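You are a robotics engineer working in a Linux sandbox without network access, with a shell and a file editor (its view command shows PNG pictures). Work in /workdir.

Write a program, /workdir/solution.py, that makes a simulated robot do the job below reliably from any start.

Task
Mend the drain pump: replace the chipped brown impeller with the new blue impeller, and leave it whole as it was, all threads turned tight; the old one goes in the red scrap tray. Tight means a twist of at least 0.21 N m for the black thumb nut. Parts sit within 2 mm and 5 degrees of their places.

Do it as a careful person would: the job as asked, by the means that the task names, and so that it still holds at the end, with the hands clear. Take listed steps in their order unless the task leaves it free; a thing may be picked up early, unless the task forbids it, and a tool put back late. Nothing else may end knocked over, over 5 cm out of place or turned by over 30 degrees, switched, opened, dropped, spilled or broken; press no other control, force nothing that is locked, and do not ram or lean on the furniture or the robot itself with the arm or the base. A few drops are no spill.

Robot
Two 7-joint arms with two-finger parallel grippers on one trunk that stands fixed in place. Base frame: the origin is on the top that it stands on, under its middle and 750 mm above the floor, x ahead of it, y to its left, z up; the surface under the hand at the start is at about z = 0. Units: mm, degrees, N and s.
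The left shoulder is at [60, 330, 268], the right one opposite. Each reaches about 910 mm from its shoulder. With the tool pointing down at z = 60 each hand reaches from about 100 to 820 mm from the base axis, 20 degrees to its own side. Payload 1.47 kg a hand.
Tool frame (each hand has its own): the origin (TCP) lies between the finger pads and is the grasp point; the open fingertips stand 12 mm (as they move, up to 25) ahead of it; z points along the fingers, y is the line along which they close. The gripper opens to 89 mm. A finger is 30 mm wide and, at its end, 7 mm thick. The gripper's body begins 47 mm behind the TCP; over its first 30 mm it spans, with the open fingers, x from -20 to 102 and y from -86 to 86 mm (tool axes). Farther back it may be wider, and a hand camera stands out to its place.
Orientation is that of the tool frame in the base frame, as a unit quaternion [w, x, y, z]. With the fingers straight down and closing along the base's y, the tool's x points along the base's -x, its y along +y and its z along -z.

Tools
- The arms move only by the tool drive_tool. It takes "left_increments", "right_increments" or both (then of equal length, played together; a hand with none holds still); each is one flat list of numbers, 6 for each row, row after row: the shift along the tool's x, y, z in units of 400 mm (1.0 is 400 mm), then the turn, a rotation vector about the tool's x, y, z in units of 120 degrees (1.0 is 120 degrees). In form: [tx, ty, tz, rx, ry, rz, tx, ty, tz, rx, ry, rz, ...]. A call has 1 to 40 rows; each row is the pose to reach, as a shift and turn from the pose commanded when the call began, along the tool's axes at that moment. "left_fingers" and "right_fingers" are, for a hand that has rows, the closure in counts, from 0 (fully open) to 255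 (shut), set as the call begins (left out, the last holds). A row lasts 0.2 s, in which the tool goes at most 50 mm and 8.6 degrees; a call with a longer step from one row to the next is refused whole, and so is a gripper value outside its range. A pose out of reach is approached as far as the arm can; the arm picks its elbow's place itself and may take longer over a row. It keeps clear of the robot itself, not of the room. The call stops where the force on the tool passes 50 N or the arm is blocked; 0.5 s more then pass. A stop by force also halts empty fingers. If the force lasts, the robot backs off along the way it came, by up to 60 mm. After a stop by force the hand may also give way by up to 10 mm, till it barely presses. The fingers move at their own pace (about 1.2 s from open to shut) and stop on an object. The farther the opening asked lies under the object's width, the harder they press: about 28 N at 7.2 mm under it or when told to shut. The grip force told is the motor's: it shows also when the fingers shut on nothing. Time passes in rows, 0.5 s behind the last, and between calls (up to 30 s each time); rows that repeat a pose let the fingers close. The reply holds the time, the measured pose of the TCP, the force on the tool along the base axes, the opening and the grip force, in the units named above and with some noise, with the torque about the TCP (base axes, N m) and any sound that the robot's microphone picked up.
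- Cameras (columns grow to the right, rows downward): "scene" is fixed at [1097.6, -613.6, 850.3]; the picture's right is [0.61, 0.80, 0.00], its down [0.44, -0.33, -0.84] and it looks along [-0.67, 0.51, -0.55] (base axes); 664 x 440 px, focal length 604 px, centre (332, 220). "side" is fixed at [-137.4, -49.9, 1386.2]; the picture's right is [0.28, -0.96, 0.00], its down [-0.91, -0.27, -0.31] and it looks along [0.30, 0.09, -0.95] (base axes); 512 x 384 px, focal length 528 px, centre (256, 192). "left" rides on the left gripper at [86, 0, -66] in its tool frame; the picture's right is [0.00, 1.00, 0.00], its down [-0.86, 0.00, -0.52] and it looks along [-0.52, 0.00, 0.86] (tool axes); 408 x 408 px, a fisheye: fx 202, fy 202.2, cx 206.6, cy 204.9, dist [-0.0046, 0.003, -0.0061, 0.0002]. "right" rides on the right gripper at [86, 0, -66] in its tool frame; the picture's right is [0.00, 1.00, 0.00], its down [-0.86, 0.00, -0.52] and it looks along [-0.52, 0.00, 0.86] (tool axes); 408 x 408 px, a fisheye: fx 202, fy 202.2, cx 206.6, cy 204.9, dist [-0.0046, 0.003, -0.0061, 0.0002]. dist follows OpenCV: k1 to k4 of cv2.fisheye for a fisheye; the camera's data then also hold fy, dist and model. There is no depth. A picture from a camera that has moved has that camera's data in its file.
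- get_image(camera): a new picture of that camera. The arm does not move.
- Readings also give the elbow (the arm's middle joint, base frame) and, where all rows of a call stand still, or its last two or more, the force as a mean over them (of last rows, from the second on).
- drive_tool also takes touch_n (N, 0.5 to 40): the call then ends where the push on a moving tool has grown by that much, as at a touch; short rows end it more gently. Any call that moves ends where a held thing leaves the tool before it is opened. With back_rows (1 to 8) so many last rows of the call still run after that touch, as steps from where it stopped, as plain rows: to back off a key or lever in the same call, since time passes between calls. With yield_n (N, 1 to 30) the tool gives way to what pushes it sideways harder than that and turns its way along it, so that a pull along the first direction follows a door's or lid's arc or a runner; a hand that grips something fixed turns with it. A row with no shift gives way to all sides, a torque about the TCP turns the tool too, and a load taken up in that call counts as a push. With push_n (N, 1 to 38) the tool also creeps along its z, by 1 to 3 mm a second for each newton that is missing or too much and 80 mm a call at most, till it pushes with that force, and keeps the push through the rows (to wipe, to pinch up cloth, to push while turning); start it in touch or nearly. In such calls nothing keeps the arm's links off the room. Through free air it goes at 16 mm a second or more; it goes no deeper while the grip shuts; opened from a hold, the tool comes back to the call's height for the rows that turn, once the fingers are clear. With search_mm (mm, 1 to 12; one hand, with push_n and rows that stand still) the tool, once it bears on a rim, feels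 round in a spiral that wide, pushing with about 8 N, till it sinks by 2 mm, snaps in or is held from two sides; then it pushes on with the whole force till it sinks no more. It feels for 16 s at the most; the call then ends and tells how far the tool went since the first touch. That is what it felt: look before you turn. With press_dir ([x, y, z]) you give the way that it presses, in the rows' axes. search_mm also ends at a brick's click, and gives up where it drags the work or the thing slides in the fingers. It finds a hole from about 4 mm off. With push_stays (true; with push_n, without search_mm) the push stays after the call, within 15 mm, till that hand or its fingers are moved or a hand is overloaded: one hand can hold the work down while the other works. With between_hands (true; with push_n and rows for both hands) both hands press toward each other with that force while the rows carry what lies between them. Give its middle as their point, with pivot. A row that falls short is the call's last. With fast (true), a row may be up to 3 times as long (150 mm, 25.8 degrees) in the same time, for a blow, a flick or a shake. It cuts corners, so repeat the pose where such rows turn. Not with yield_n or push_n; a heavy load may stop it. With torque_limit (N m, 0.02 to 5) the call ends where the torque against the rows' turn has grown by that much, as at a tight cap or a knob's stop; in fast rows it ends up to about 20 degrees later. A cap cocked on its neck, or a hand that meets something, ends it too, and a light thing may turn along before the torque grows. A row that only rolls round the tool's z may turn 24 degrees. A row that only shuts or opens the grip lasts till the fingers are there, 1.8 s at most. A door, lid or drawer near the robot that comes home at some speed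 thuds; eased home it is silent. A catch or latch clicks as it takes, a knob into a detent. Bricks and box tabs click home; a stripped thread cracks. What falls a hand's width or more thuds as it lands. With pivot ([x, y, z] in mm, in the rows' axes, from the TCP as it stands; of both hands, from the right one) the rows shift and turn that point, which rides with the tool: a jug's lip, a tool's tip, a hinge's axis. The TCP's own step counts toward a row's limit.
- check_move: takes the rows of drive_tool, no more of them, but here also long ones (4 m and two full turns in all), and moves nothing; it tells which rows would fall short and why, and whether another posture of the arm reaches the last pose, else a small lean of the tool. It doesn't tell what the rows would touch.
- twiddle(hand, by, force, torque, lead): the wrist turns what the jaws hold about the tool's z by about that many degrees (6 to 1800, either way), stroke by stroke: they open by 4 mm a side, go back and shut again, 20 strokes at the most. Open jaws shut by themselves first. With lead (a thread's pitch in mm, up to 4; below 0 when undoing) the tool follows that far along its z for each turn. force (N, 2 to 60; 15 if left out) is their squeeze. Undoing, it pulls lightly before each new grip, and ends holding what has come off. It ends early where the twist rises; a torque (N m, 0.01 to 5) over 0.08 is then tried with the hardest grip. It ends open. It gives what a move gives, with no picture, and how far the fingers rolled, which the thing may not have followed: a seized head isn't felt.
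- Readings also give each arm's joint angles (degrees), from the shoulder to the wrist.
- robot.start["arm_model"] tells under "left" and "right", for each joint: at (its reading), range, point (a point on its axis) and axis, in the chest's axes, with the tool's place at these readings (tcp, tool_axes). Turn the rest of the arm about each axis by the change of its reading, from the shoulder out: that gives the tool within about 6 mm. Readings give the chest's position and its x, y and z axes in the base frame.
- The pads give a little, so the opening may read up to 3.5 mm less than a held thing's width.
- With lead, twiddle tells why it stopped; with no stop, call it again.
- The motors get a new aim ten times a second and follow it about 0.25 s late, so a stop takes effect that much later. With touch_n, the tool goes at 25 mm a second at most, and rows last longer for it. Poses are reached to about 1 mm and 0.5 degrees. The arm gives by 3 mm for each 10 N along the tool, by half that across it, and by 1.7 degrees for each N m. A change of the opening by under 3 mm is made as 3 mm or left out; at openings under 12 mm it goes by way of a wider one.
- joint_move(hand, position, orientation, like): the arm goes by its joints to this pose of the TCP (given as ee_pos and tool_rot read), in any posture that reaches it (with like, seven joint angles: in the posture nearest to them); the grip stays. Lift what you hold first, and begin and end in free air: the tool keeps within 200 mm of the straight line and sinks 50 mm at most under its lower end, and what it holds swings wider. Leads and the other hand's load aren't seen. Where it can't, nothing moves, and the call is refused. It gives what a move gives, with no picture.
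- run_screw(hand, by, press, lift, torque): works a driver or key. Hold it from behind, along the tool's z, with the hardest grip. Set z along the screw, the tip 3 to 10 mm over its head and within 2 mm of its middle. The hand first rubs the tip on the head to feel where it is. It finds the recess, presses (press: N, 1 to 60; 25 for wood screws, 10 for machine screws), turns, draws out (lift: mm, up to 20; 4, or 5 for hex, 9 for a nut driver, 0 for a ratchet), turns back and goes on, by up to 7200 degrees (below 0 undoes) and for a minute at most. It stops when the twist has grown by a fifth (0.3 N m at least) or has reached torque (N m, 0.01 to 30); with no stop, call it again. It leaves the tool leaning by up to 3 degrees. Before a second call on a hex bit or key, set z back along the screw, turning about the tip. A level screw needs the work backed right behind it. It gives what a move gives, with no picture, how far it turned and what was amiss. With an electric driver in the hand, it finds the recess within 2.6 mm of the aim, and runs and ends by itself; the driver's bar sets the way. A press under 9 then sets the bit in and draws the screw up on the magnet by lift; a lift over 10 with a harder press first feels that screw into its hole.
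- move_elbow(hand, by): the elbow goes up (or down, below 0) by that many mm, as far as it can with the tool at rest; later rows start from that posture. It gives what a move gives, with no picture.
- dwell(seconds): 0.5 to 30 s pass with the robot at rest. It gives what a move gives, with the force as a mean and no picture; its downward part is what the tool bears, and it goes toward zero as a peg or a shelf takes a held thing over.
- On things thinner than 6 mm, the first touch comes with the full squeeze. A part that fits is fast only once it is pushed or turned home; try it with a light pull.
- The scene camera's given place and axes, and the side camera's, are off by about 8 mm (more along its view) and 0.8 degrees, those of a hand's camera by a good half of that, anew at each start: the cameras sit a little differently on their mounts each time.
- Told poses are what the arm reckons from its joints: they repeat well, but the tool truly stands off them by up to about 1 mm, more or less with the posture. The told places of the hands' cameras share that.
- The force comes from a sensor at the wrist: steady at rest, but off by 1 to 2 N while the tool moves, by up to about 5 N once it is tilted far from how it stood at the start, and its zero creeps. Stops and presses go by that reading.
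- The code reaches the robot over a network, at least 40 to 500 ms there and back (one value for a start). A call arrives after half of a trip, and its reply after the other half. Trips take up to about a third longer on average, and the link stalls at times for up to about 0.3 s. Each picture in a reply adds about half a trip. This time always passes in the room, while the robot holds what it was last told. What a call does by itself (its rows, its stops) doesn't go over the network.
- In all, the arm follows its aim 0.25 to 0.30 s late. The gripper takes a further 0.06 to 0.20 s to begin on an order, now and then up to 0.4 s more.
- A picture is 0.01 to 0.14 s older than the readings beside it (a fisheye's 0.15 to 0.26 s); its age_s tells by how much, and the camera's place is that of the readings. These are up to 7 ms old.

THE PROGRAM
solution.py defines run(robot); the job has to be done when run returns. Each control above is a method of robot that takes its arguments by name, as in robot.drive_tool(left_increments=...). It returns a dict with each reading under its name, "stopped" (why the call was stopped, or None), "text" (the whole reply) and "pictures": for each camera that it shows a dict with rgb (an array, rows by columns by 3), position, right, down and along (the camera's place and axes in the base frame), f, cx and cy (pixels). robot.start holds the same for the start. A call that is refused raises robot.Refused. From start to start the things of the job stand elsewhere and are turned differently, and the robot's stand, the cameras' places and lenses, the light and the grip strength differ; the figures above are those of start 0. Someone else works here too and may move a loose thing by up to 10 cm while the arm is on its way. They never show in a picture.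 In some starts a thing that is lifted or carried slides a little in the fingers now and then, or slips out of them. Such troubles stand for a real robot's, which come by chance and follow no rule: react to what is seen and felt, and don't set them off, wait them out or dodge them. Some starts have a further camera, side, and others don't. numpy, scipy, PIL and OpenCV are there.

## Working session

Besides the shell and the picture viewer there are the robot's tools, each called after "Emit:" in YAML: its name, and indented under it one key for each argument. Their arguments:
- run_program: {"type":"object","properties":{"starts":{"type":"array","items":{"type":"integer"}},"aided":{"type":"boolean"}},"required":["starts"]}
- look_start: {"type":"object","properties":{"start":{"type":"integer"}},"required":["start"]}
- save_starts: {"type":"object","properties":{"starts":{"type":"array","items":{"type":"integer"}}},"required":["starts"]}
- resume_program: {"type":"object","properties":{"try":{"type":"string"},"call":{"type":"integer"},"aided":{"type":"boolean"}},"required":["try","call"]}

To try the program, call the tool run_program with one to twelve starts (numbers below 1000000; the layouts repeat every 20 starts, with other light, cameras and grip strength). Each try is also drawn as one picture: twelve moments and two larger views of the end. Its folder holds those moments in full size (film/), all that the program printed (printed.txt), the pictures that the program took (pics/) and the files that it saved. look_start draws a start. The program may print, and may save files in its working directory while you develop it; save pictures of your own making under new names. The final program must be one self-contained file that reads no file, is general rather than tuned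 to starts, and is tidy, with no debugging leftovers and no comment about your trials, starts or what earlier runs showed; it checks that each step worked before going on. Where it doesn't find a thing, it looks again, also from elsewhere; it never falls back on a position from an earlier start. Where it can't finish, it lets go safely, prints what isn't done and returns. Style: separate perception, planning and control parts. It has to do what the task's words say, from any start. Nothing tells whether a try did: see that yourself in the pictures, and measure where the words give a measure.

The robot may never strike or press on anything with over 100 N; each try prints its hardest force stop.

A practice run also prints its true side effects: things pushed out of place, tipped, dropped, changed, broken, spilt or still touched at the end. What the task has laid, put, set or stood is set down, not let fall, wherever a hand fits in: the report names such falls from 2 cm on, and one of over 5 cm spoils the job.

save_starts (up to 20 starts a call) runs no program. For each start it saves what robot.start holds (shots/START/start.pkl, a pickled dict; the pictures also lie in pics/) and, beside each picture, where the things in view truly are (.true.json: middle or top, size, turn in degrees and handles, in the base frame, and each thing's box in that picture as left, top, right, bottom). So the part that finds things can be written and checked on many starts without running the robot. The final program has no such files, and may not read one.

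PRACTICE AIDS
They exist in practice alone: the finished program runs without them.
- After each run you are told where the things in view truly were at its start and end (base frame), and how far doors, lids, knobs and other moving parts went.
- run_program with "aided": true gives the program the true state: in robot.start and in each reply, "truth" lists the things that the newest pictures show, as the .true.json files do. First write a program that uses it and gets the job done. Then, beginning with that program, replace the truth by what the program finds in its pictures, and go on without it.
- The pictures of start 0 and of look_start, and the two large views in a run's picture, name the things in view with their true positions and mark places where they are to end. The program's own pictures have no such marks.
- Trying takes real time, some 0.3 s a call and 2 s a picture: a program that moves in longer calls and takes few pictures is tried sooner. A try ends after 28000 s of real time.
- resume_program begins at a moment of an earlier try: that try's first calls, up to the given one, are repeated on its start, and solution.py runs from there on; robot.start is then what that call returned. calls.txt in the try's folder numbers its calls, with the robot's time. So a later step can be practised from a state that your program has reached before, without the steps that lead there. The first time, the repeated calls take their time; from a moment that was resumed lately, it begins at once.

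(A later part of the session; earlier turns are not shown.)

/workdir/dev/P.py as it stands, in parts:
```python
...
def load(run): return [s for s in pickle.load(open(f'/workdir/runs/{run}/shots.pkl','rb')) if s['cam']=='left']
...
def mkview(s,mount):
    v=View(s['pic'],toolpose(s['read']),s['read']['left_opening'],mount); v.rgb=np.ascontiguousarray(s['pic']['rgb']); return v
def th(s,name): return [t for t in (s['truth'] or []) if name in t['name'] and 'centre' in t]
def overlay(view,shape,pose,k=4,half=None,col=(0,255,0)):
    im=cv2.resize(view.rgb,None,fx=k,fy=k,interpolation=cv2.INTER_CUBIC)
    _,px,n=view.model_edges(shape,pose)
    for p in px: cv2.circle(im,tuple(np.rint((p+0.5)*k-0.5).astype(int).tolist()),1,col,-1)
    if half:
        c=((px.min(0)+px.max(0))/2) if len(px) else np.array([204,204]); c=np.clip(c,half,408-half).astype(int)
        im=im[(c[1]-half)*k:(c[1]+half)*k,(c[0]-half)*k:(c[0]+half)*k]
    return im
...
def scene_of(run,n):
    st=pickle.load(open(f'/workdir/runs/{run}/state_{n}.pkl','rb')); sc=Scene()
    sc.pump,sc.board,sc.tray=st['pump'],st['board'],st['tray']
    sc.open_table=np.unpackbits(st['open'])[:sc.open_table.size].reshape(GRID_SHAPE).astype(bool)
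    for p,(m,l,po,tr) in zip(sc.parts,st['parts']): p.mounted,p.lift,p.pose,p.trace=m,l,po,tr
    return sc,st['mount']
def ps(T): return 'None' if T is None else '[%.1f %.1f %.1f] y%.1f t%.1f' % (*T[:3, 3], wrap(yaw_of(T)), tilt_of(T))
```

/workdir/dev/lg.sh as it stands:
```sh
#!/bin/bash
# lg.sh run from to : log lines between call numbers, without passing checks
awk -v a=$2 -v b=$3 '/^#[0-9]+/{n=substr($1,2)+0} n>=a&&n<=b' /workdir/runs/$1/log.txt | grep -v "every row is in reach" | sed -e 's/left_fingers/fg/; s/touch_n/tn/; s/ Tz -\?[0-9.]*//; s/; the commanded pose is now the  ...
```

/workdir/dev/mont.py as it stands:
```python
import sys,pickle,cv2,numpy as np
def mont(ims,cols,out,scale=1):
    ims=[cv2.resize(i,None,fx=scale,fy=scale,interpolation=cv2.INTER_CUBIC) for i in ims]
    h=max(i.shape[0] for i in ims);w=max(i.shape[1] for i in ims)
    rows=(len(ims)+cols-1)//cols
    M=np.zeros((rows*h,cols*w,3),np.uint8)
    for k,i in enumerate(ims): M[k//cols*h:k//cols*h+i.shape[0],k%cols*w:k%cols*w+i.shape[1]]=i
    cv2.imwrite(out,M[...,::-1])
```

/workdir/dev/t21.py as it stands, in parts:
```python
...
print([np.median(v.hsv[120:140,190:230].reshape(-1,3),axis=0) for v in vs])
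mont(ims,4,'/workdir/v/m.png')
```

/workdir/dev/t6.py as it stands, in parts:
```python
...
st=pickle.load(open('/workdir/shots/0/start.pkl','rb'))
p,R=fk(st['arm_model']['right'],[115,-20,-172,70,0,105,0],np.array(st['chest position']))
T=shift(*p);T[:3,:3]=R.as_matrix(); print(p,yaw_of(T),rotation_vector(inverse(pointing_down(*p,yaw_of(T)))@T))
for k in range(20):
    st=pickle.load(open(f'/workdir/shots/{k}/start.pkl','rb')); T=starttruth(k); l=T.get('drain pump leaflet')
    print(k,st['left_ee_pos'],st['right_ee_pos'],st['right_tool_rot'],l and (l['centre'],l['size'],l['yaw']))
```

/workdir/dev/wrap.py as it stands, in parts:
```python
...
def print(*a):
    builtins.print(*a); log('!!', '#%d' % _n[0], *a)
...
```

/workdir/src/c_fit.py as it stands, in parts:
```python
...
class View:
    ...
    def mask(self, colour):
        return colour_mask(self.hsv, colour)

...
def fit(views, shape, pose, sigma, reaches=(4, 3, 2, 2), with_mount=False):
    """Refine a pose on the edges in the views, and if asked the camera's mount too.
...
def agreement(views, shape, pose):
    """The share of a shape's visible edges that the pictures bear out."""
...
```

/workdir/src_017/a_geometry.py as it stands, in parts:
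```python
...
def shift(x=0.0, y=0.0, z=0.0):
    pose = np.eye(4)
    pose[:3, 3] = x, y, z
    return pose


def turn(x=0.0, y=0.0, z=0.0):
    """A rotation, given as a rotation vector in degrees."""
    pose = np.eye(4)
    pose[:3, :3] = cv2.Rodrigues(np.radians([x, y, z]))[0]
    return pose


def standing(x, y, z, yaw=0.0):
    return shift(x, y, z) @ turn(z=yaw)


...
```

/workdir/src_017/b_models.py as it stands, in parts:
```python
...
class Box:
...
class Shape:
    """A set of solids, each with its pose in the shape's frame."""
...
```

```bash
cd /workdir; grep -c "head pan" runs/01[78]_*/log.txt | grep -v ":0"; grep -n "^#12[2-9] \|^#13[0-1] \|^#140 \|^#152 \|^#170 \|^#18[0-6] " runs/018_start52/log.txt | cut -c1-420; sed -n 180,186p runs/018_start52/calls.txt | cut -c1-400
```

```text
runs/018_start52/log.txt:259
174:#122 check l 26 every row is in reach
175:#123 t617 w884 drive L20  -> [468.8 -228.2 109.0] y-177.5 t179.7 F [-0.2, 0.1, 0.1] Tz 0.0 op 28.1 J 59 -10 52  head pan, tilt: [1.7, 63.3]
176:#124 t620 w887 drive L6  -> [508.0 -235.6 91.2] y-176.7 t179.7 F [-0.1, 0.1, 0.2] Tz 0.0 op 28.1 J 54 -13 52  head pan, tilt: [1.7, 63.3]
177:#125 t624 w892 drive L21 touch_n=3.5 -> [507.9 -236.9 61.7] y-176.7 t179.7 F [0.1, 0.5, 0.9] Tz 0.01 op 28.1 J 53 -6 53  head pan, tilt: [1.7, 63.3] | row 19: TOUCH
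178:#126 t626 w894 drive L1 left_fingers=129.0 -> [507.9 -236.9 61.7] y-176.7 t179.7 F [0.0, 0.4, 0.6] Tz 0.01 op 43.9 J 53 -6 53  head pan, tilt: [1.7, 63.3]
179:#127 t628 w895 drive L4  -> [507.3 -235.0 99.7] y-176.7 t179.8 F [0.1, 0.3, 0.4] Tz 0.0 op 43.9 J 52 -5 53  head pan, tilt: [1.7, 63.3]
180:#128 check l 9 left hand would fall short: row 9 (row 9: the arm is stretched; short by 32.0 mm and 0.0 degrees; no clear posture reaches the last pose from here; it does with the tool turned by [-4.0, -14.0, 0.0] degrees about the base axes)
181:#129 check l 7 left hand would fall short: row 4, 5, 6, 7 (row 4: joint 4 at its end (1 is at the shoulder); short by 30.0 mm and 1.0 degrees; no clear posture reaches the last pose from here; it does with the tool turned by [-11.0, -11.0, 0.0] 
182:#130 check l 13 left hand would fall short: row 3, 4, 5, 6, 7, 8, 9, 10, 11, 12, 13 (row 3: the arm is stretched; short by 10.0 mm and 8.0 degrees; no clear posture reaches the last pose from here; it does with the tool turned by [-8.0, -13.0, 0.
183:#131 check l 10 left hand would fall short: row 4, 5, 6, 7, 8, 9, 10 (row 4: joint 4 at its end (1 is at the shoulder); short by 6.0 mm and 2.0 degrees; no clear posture reaches the last pose from here; it does with the tool turned by [-8.0, -13.
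194:#140 check l 9 left hand would fall short: row 6, 7, 8, 9 (row 6: the arm is stretched; short by 8.0 mm and 0.0 degrees; no clear posture reaches the last pose from here; it does with the tool turned by [-21.0, -21.0, 0.0] degrees about the base
207:#152 check l 14 left hand would fall short: row 3, 4, 5, 6, 7, 8, 9, 10, 11, 12, 13, 14 (row 3: joint 4 at its end (1 is at the shoulder); short by 12.0 mm and 1.0 degrees; another posture of the arm reaches the last pose)
226:#170 check l 30 left hand would fall short: row 4, 5, 6, 7, 8, 9, 10, 11, 12, 13, 14, 15, 16, 17, 18, 19, 20, 21, 22, 23, 24, 25, 26, 27, 28, 29, 30 (row 4: joint 4 at its end (1 is at the shoulder); short by 6.0 mm and 3.0 degrees; another postu
237:#180 check l 24 left hand would fall short: row 3, 4, 5, 6, 7, 8, 9, 10, 11, 12, 13, 14, 15, 16, 17, 18, 19, 20, 21, 22, 23, 24 (row 3: joint 4 at its end (1 is at the shoulder); short by 13.0 mm and 3.0 degrees; another posture of the arm reache
238:#181 check l 29 left hand would fall short: row 3, 4, 5, 6, 7, 8, 9, 10, 11, 12, 13, 14, 15, 16, 17, 18, 19, 20, 21, 22, 23, 24, 25, 26, 27, 28, 29 (row 3: joint 4 at its end (1 is at the shoulder); short by 4.0 mm and 1.0 degrees; another postur
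239:#182 check l 18 left hand would fall short: row 3, 4, 5, 6, 7, 8, 9, 10, 11, 12, 13, 14, 15, 16, 17, 18 (row 3: joint 4 at its end (1 is at the shoulder); short by 38.0 mm and 13.0 degrees; another posture of the arm reaches the last pose)
242:#183 t651 w927 drive L10 touch_n=12.0 -> [507.4 -235.1 100.0] y-176.7 t179.8 F [0.2, 0.4, 0.4] Tz 0.0 op 43.9 J 52 -5 53  head pan, tilt: [1.7, 63.3]
243:#184 t657 w931 drive L20  -> [332.0 141.8 339.7] y-161.4 t179.6 F [-0.4, 0.4, 0.3] Tz 0.0 op 43.9 J 50 -12 59  head pan, tilt: [1.7, 63.3]
244:#185 t658 w932 drive L3  -> [332.0 141.5 339.7] y-161.5 t179.6 F [-0.3, 0.4, 0.3] Tz 0.0 op 43.9 J 50 -12 59  head pan, tilt: [1.7, 63.3]
245:#186 t660 w933 drive L3  -> [329.7 139.1 339.8] y-161.5 t179.7 F [0.0, 0.3, 0.2] Tz 0.0 op 43.9 J 50 -11 59  head pan, tilt: [1.7, 63.3]
180 649.2 s check_move
181 649.6 s check_move
182 650.0 s check_move
183 651.1 s drive_tool
184 656.6 s drive_tool
185 658.1 s drive_tool
186 659.6 s drive_tool
```

View /workdir/runs/018_start52/film.png

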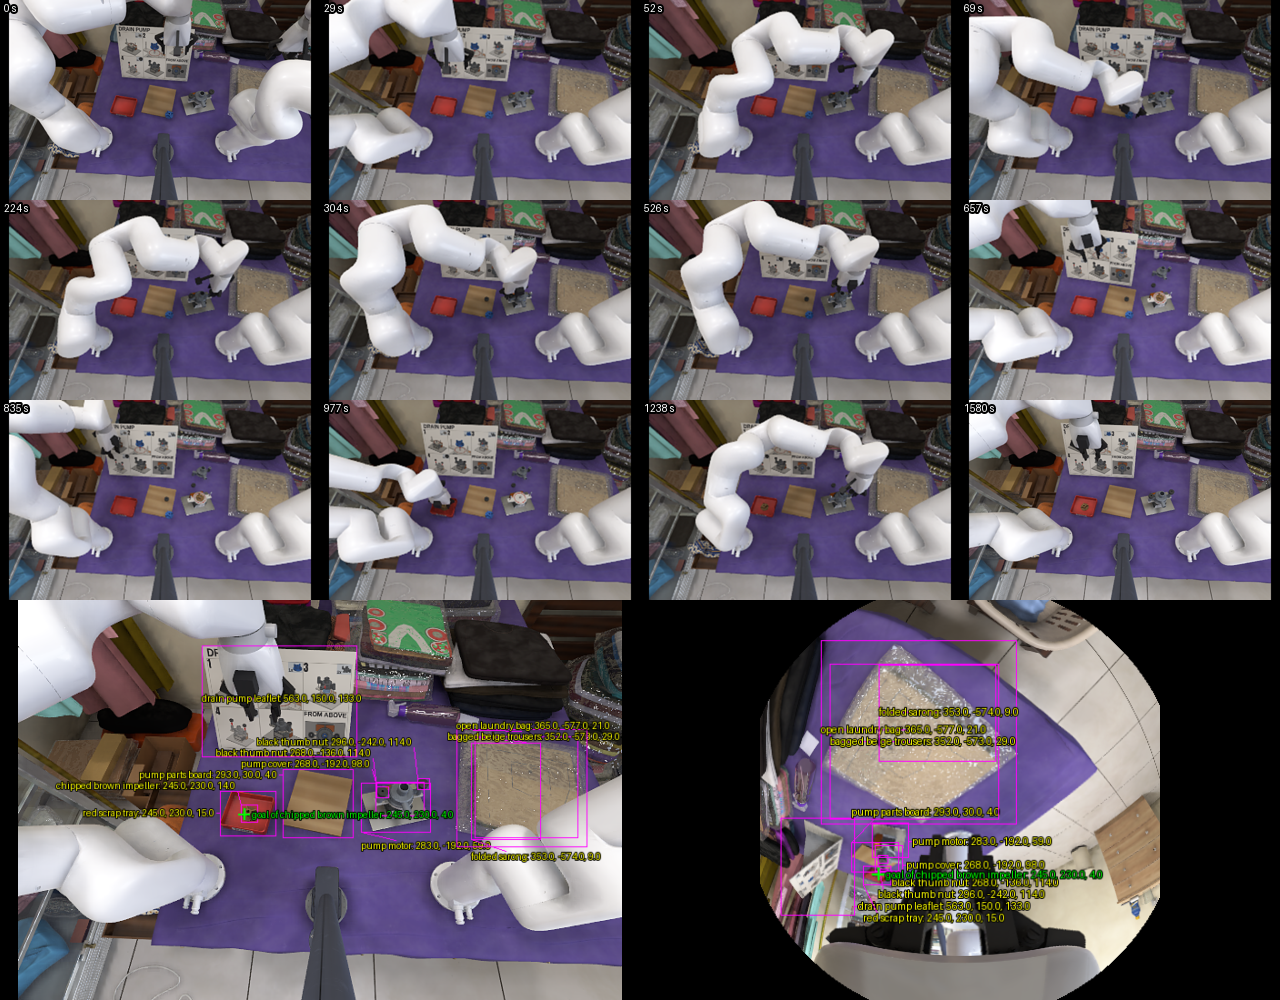

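```bash
cd /workdir; dev/lg.sh 018_start41 203 282 200 | grep -v "check l.*every\|find_rectangle\|find_pump" | sed 's/; nut.*//; s/ w[0-9]* drive//' | cut -c1-200 | head -90; python3 - <<'E'
import pickle,numpy as np
s=pickle.load(open('/workdir/shots/0/start.pkl','rb'))
m=s['arm_model']['left']
print(type(m), m if not isinstance(m,dict) else {k:v for k,v in m.items()})
E
```

```text
#203 pic37 motor 218,-201,59 -35 0; blue 218,-201,81 -35 0; cover 462,-199,26 27 0
  * follow_pump [217.5 -200.7 0.0] y-34.9 t0.0ag 0.83 0.1s
  * find_on_pegs blue impeller -0.4ag 0.70 0.1s
== put the cover back #203 w1048
#205 t735 L11  -> [390.6 -185.6 106.8] y-180.0 t179.9 F [0.7, -0.2, -0.7] op 60.9 J 52 6 60  
#206 pic38 motor 218,-201,59 -35 0; blue 218,-201,81 -35 0; cover 462,-199,26 27 0
#207 t738 L7  -> [457.5 -185.2 107.1] y-180.0 t179.9 F [0.4, -0.1, -0.6] op 60.9 J 48 5 54  
#208 pic39 motor 218,-201,59 -35 0; blue 218,-201,81 -35 0; cover 462,-199,26 27 0
  * sight_part cover[[478, -184, 38]] 0.1s
  * find_part cover[457.9 -185.3 0.0] y27.3 t0.0ag 0.72 0.69 4.6s
#210 t746 L11 fg=127.0 -> [457.7 -185.8 99.5] y-137.5 t179.9 F [0.7, -0.2, -0.5] op 44.9 J 53 -2 93  
#211 pic40 motor 218,-201,59 -35 0; blue 218,-201,81 -35 0; cover 462,-199,26 27 0
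  * follow_part cover[457.8 -185.3 0.0] y27.3 t0.0ag 0.71 0.69 0.68 0.3s
#212 t749 L8 tn=6.0 -> [457.3 -185.3 68.1] y-137.7 t179.7 F [0.4, -0.5, -0.6] op 44.9 J 54 -2 94  row 8: TOUCH
!! #212 Trying to put the cover back: the fingers met something on their way down.
#213 t752 L10 tn=12.0 -> [457.4 -185.1 119.2] y-137.7 t179.7 F [0.6, -0.2, -0.9] op 44.9 J 53 -2 93  
#214 t756 L18  -> [329.7 140.9 340.2] y-121.3 t179.8 F [0.5, -0.2, -0.7] op 44.9 J 44 -7 97  
#215 t758 w1080 joint L0 position=[330.0, 140.0, 340.0] like=[35.0, -29.0, 0.0, 125.0, 0.0, 83.0, 93.9] -> [329.5 140.2 340.1] y-121.3 t179.8 F [0.7, -0.1, -0.5] op 44.9 J 33 1 93  
#216 t762 L20  -> [312.8 -7.1 309.4] y98.5 t179.4 F [0.6, 0.0, -0.3] op 44.9 J 56 -3 -27  
#217 t766 L16  -> [301.2 -110.0 309.3] y0.3 t179.8 F [0.5, -0.1, -0.7] op 44.9 J 60 0 -118  
#218 pic41 motor 218,-201,59 -35 0; blue 218,-201,81 -35 0; cover 462,-199,26 27 0
#219 t770 L12  -> [300.6 129.8 309.8] y0.3 t179.8 F [0.4, -0.5, -0.7] op 44.9 J 57 -13 -132  
#220 pic42 motor 218,-201,59 -35 0; blue 218,-201,81 -35 0; cover 462,-199,26 27 0
#222 t778 L20  -> [363.5 -90.8 106.9] y125.9 t179.7 F [0.6, -0.5, -0.8] op 44.9 J 62 -9 -2  
#223 t781 L10  -> [390.4 -185.7 106.5] y179.8 t179.6 F [0.6, -0.2, -0.3] op 44.9 J 68 -14 50  
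#224 pic43 motor 218,-201,59 -35 0; blue 218,-201,81 -35 0; cover 462,-199,26 27 0
#225 t783 L7  -> [457.3 -185.4 106.7] y179.9 t179.6 F [0.6, -0.2, -0.4] op 44.9 J 62 -14 46  
#226 pic44 motor 218,-201,59 -35 0; blue 218,-201,81 -35 0; cover 462,-199,26 27 0
  * sight_part cover[[478, -185, 34]] 0.1s
  * find_part cover[457.7 -185.3 0.0] y27.3 t0.0ag 0.74 0.71 4.3s
#228 t790 L9 fg=127.0 -> [458.0 -184.8 100.2] y-153.0 t179.8 F [0.7, 0.1, -0.4] op 44.9 J 65 -18 71  
#229 pic45 motor 218,-201,59 -35 0; blue 218,-201,81 -35 0; cover 462,-199,26 27 0
  * follow_part cover[457.7 -185.3 0.0] y27.3 t0.0ag 0.74 0.71 0.68 0.3s
#230 t794 L8 tn=6.0 -> [457.2 -185.6 62.9] y-152.5 t179.8 F [0.8, -0.4, -0.4] op 44.9 J 66 -20 70  
#231 t796 L1 fg=255.0 -> [457.4 -185.9 63.1] y-152.5 t179.8 F [0.6, -0.1, 1.5] op 28.7 J 66 -19 70  
#232 pic46 motor 218,-201,59 -35 0; blue 218,-201,81 -35 0; cover 462,-199,26 27 0
  * find_in_hand cover slid=False [0.4 -0.3 63.1] y-179.7 t179.8 -> [0.7 -0.2 63.1] y-179.8 t179.8 ag 0.70 world [458.0 -185.2 0.0] y27.3 t0.2 0.1s
#233 t798 L4 tn=10.0 -> [457.5 -185.4 76.7] y-152.5 t179.8 F [0.6, -0.1, -0.8] op 28.7 J 66 -20 70  
#235 t803 L20  -> [270.7 -198.1 202.0] y159.5 t179.7 F [0.8, 0.0, -0.9] op 28.7 J 77 -10 45  
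#236 t805 L7  -> [216.1 -202.3 202.2] y145.7 t179.6 F [0.6, -0.1, -1.0] op 28.7 J 79 -6 38  
#237 pic47 motor 218,-201,59 -35 0; blue 218,-201,81 -35 0; cover 206,-211,164 -39 1
  * find_in_hand cover slid=True [0.7 -0.2 63.1] y-179.8 t179.8 -> [0.7 0.2 64.2] y178.2 t179.4 ag 0.57 world [216.7 -203.3 138.0] y-32.5 t1.0 0.1s
  * follow_pump [217.5 -200.6 0.0] y-34.9 t0.0ag 0.70 0.1s
#238 t807 L3 tn=3.5 -> [217.3 -200.8 188.2] y143.3 t179.5 F [0.8, 0.1, -0.7] op 28.7 J 81 -8 34  
#239 pic48 motor 218,-201,59 -35 0; blue 218,-201,81 -35 0; cover 207,-209,150 -41 0
  * find_in_hand cover slid=True [0.7 0.2 64.2] y178.2 t179.4 -> [0.7 0.1 64.3] y178.1 t179.5 ag 0.56 world [217.7 -200.7 123.9] y-34.8 t0.1 0.1s
  * follow_pump [218.0 -200.7 0.0] y-34.7 t0.0ag 0.70 0.1s
#240 t809 L2  -> [217.4 -200.8 185.8] y143.3 t179.5 F [0.6, 0.0, -0.7] op 28.7 J 81 -8 34  
#241 t811 L39 tn=8.0 -> [218.4 -201.0 182.2] y143.3 t179.7 F [0.7, -0.4, 0.2] op 28.7 J 81 -8 34  row 9: TOUCH
#242 t820 L10 push_n=10.0 search_mm=3.0 -> [219.5 -195.1 163.5] y143.2 t179.6 F [0.9, 0.3, 1.2] op 28.4 J 80 -7 34  the left tool went since the first touch: [1.1, 6.1, -18.9] | row 10: it
!! #242 Trying to put the cover back: the cover didn't go onto its place.
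#243 t823 L11 tn=12.0 -> [220.0 -195.4 213.4] y143.3 t179.7 F [0.5, 0.0, -1.0] op 28.4 J 79 -7 34  
#244 t828 L20  -> [285.9 7.5 110.1] y165.2 t179.7 F [0.6, -0.3, -0.8] op 28.1 J 69 -14 41  
#245 t832 L14  -> [330.0 139.8 132.3] y179.5 t179.7 F [0.9, 0.0, -0.9] op 28.1 J 58 -23 43  
#246 t834 w1177 joint L0 position=[330.0, 140.0, 132.72] like=[35.0, -29.0, 0.0, 125.0, 0.0, 83.0, 34.7] -> [330.0 140.0 132.8] y179.5 t179.8 F [0.4, -0.1, -0.5] op 28.1 J 2 32 22  
#248 t838 L14  -> [292.1 39.8 100.6] y146.5 t179.7 F [0.5, 0.0, -0.8] op 28.1 J 10 41 10  
#249 t840 L20 tn=3.5 -> [292.5 39.6 84.2] y146.5 t179.4 F [0.8, 0.2, -1.0] op 26.9 J 9 41 13  row 11: TOUCH
#250 t842 L1 fg=127.0 -> [292.5 39.5 84.3] y146.5 t179.9 F [0.6, -0.1, -0.2] op 44.0 J 10 41 13  
#251 t844 L4  -> [291.9 39.7 122.7] y146.5 t179.8 F [0.6, 0.0, -0.1] op 44.0 J 11 39 9  
#252 t848 L20  -> [299.3 -96.9 216.0] y12.9 t179.7 F [0.7, 0.1, -0.5] op 44.0 J 15 47 -102  
#253 t850 L6  -> [300.6 -109.8 309.8] y0.1 t179.6 F [0.5, 0.1, -0.7] op 44.0 J 15 48 -115  
#254 pic49 motor 218,-201,59 -35 0; blue 218,-201,82 -35 0; cover 286,33,34 -57 0
#255 t853 L11  -> [299.8 129.8 310.3] y0.0 t179.8 F [0.6, 0.1, -0.2] op 44.0 J 10 21 -153  
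#256 pic50 motor 218,-201,59 -35 0; blue 218,-201,82 -35 0; cover 286,33,34 -57 0
#258 t862 L20  -> [248.5 66.9 115.5] y125.9 t179.7 F [0.6, 0.6, -0.4] op 44.0 J -8 64 -32  
#259 t865 L10  -> [227.2 39.6 115.6] y-180.0 t179.7 F [0.7, 0.5, -0.3] op 44.0 J -13 72 19  
#260 pic51 motor 218,-201,59 -35 0; blue 218,-201,82 -35 0; cover 286,33,34 -57 0
#261 t867 L7  -> [293.7 39.5 116.3] y179.9 t179.7 F [0.6, 0.3, -0.4] op 44.0 J -29 78 13  
#262 pic52 motor 218,-201,59 -35 0; blue 218,-201,82 -35 0; cover 286,33,34 -57 0
  * sight_part cover[[320, 39, 38]] 0.1s
  * find_part cover[299.3 37.5 8.0] y-57.5 t0.0ag 0.77 0.67 4.4s
#264 t874 L7 fg=127.0 -> [299.0 37.7 108.1] y167.7 t179.7 F [0.4, 0.2, -0.3] op 44.0 J -31 80 2  
#265 pic53 motor 218,-201,59 -35 0; blue 218,-201,82 -35 0; cover 286,33,34 -57 0
  * follow_part cover[299.3 37.6 8.0] y-57.5 t0.0ag 0.76 0.67 0.68 0.3s
#266 t877 L8 tn=6.0 -> [298.9 37.7 69.1] y167.7 t179.7 F [0.6, 0.3, -0.3] op 44.0 J -38 90 0  
#267 t878 L1 fg=255.0 -> [299.1 37.9 69.9] y167.3 t179.7 F [0.6, 0.2, -0.3] op 28.7 J -38 90 0  
#268 pic54 motor 218,-201,59 -35 0; blue 218,-201,82 -35 0; cover 287,33,34 -58 0
  * find_in_hand cover slid=False [0.5 0.0 61.9] y-135.3 t179.7 -> [0.8 -0.5 61.9] y-134.8 t179.4 ag 0.72 world [299.7 38.0 8.0] y-57.9 t0.3 0.1s
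#269 t880 L4 tn=10.0 -> [299.6 37.4 85.2] y167.1 t179.7 F [0.6, 0.2, -0.9] op 28.7 J -35 86 1  
#271 t885 L20  -> [229.1 -168.6 184.9] y-172.5 t179.7 F [0.9, 0.3, -0.7] op 28.7 J -43 96 46  
#272 t887 L6  -> [217.1 -202.2 200.7] y-169.8 t179.4 F [0.8, 0.3, -0.8] op 28.7 J -48 98 53  
#273 pic55 motor 218,-201,59 -35 0; blue 218,-201,82 -35 0; cover 207,-212,165 -35 0
  * find_in_hand cover slid=True [0.8 -0.5 61.9] y-134.8 t179.4 -> [0.8 -0.4 61.5] y-134.9 t179.3 ag 0.66 world [217.4 -202.2 139.2] y-34.9 t0.3 0.1s
  * follow_pump [217.4 -200.2 0.0] y-34.8 t0.0ag 0.80 0.1s
#274 t889 L4 tn=3.5 -> [217.7 -200.0 185.4] y-169.7 t179.4 F [0.3, 0.1, -0.9] op 28.7 J -47 99 52  
#275 pic56 motor 218,-201,59 -35 0; blue 218,-201,82 -35 0; cover 208,-210,150 -35 0
  * find_in_hand cover slid=True [0.8 -0.4 61.5] y-134.9 t179.3 -> [0.8 -0.0 61.6] y-134.8 t179.3 ag 0.70 world [218.0 -200.4 123.8] y-34.8 t0.3 0.1s
  * follow_pump [217.4 -200.5 0.0] y-34.9 t0.0ag 0.81 0.1s
#276 t891 L2  -> [217.4 -200.5 183.1] y-169.7 t179.4 F [0.8, 0.4, -0.6] op 28.7 J -47 99 52  
#277 t899 L39 tn=8.0 -> [217.6 -200.8 133.8] y-169.7 t179.5 F [0.0, -0.3, 6.6] op 28.7 J -49 105 51  
<class 'dict'> {'at': [36.42, -11.37, 2.44, 111.13, 0.55, 80.11, -141.28], 'range': [[-175.0, 175.0], [-116.0, 118.0], [-175.0, 175.0], [-3.0, 181.0], [-175.0, 175.0], [-95.0, 178.0], [-175.0, 175.0]], 'point': [[60.0, 330.0, 0.0], [60.0, 330.0, 0.0], [13.5, 364.3, 287.3], [53.6, 332.0, 297.6], [326.7, 112.1, 315.9], [326.7, 112.1, 315.9], [386.1, 64.3, 219.0]], 'axis': [[0.0, 0.0, -1.0], [0.5937, 0.8047, 0.0], [0.1587, -0.1171, -0.9804], [0.6268, 0.7792, 0.0084], [-0.7688, 0.6166, 0.1697], [0.6255, 0.7802, -0.0011], [-0.0009, 0.0022, 1.0]], 'slides': [False, False, False, False, False, False, False], 'tcp': [386.2, 64.0, 69.2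], 'tool_axes': [[-1.0, 0.0, -0.0009], [0.0, 1.0, -0.0022], [0.0009, -0.0022, -1.0]]}
```

```bash
cd /workdir/dev; cat > t23.py <<'E'
from P import *
ims=[]
for run,n in (('018_start41',23),('018_start47',None),('018_start52',20)):
    S=load(run)
    n=n or sorted(int(f.split('_')[-1][:-4]) for f in glob.glob(f'/workdir/runs/{run}/state_*.pkl'))[2]
    sc,mount=scene_of(run,n); vs=[mkview(S[i],mount) for i in (0,1)]
    t=th(S[0],'leaflet')[0]; print(t)
    pose=standing(*t['centre'][:2],0,t['yaw']+90)@shift(-96.5)@turn(y=-63)
    sh=Shape(Box((0,297),(-210,210),(-1,0),spacing=8))
    p=fit(vs,sh,pose,(8,8,3,1,5,3),(8,6,4,3,2))
    print(ps(pose),ps(p),agreement(vs,sh,pose),agreement(vs,sh,p))
    ims+=[overlay(v,sh,p,k=1) for v in vs]+[(vs[0].mask('metal')*255).astype(np.uint8)[...,None].repeat(3,2)]
mont(ims,3,'/workdir/v/m.png')
for k in (0,5,12,17):
    s=pickle.load(open(f'/workdir/shots/{k}/start.pkl','rb')); print(s['chest position'],s['arm_model']['left']['point'][0])
E
python3 t23.py
```

```text
{'name': 'drain pump leaflet', 'centre': [550.0, 90.0, 133.0], 'size': [420.0, 193.0, 265.0], 'yaw': -90.0, 'tilt': 0, 'foot_top_z': [0.0, 265.0]}
[453.5 90.0 0.0] y0.0 t63.0 [452.4 89.4 5.2] y-0.4 t60.6 0.608477534450684 0.9200419981377772
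{'name': 'drain pump leaflet', 'centre': [490.0, 93.0, 133.0], 'size': [420.0, 193.0, 265.0], 'yaw': -88.0, 'tilt': 0, 'foot_top_z': [0.0, 265.0]}
[393.6 89.6 0.0] y2.0 t63.0 [392.9 88.8 5.3] y1.7 t60.3 0.6040657922274193 0.9241482779774515
{'name': 'drain pump leaflet', 'centre': [543.0, 64.0, 133.0], 'size': [420.0, 193.0, 265.0], 'yaw': -93.0, 'tilt': 0, 'foot_top_z': [0.0, 265.0]}
[446.6 69.1 0.0] y-3.0 t63.0 [445.7 68.8 5.1] y-2.9 t60.7 0.6935647139668988 0.9250616758401098
[-0.3, 0.1, 268.2] [60.0, 330.0, 0.0]
[0.2, 0.0, 267.8] [60.0, 330.0, 0.0]
[-0.1, 0.0, 267.9] [60.0, 330.0, 0.0]
[0.0, 0.0, 268.1] [60.0, 330.0, 0.0]
```

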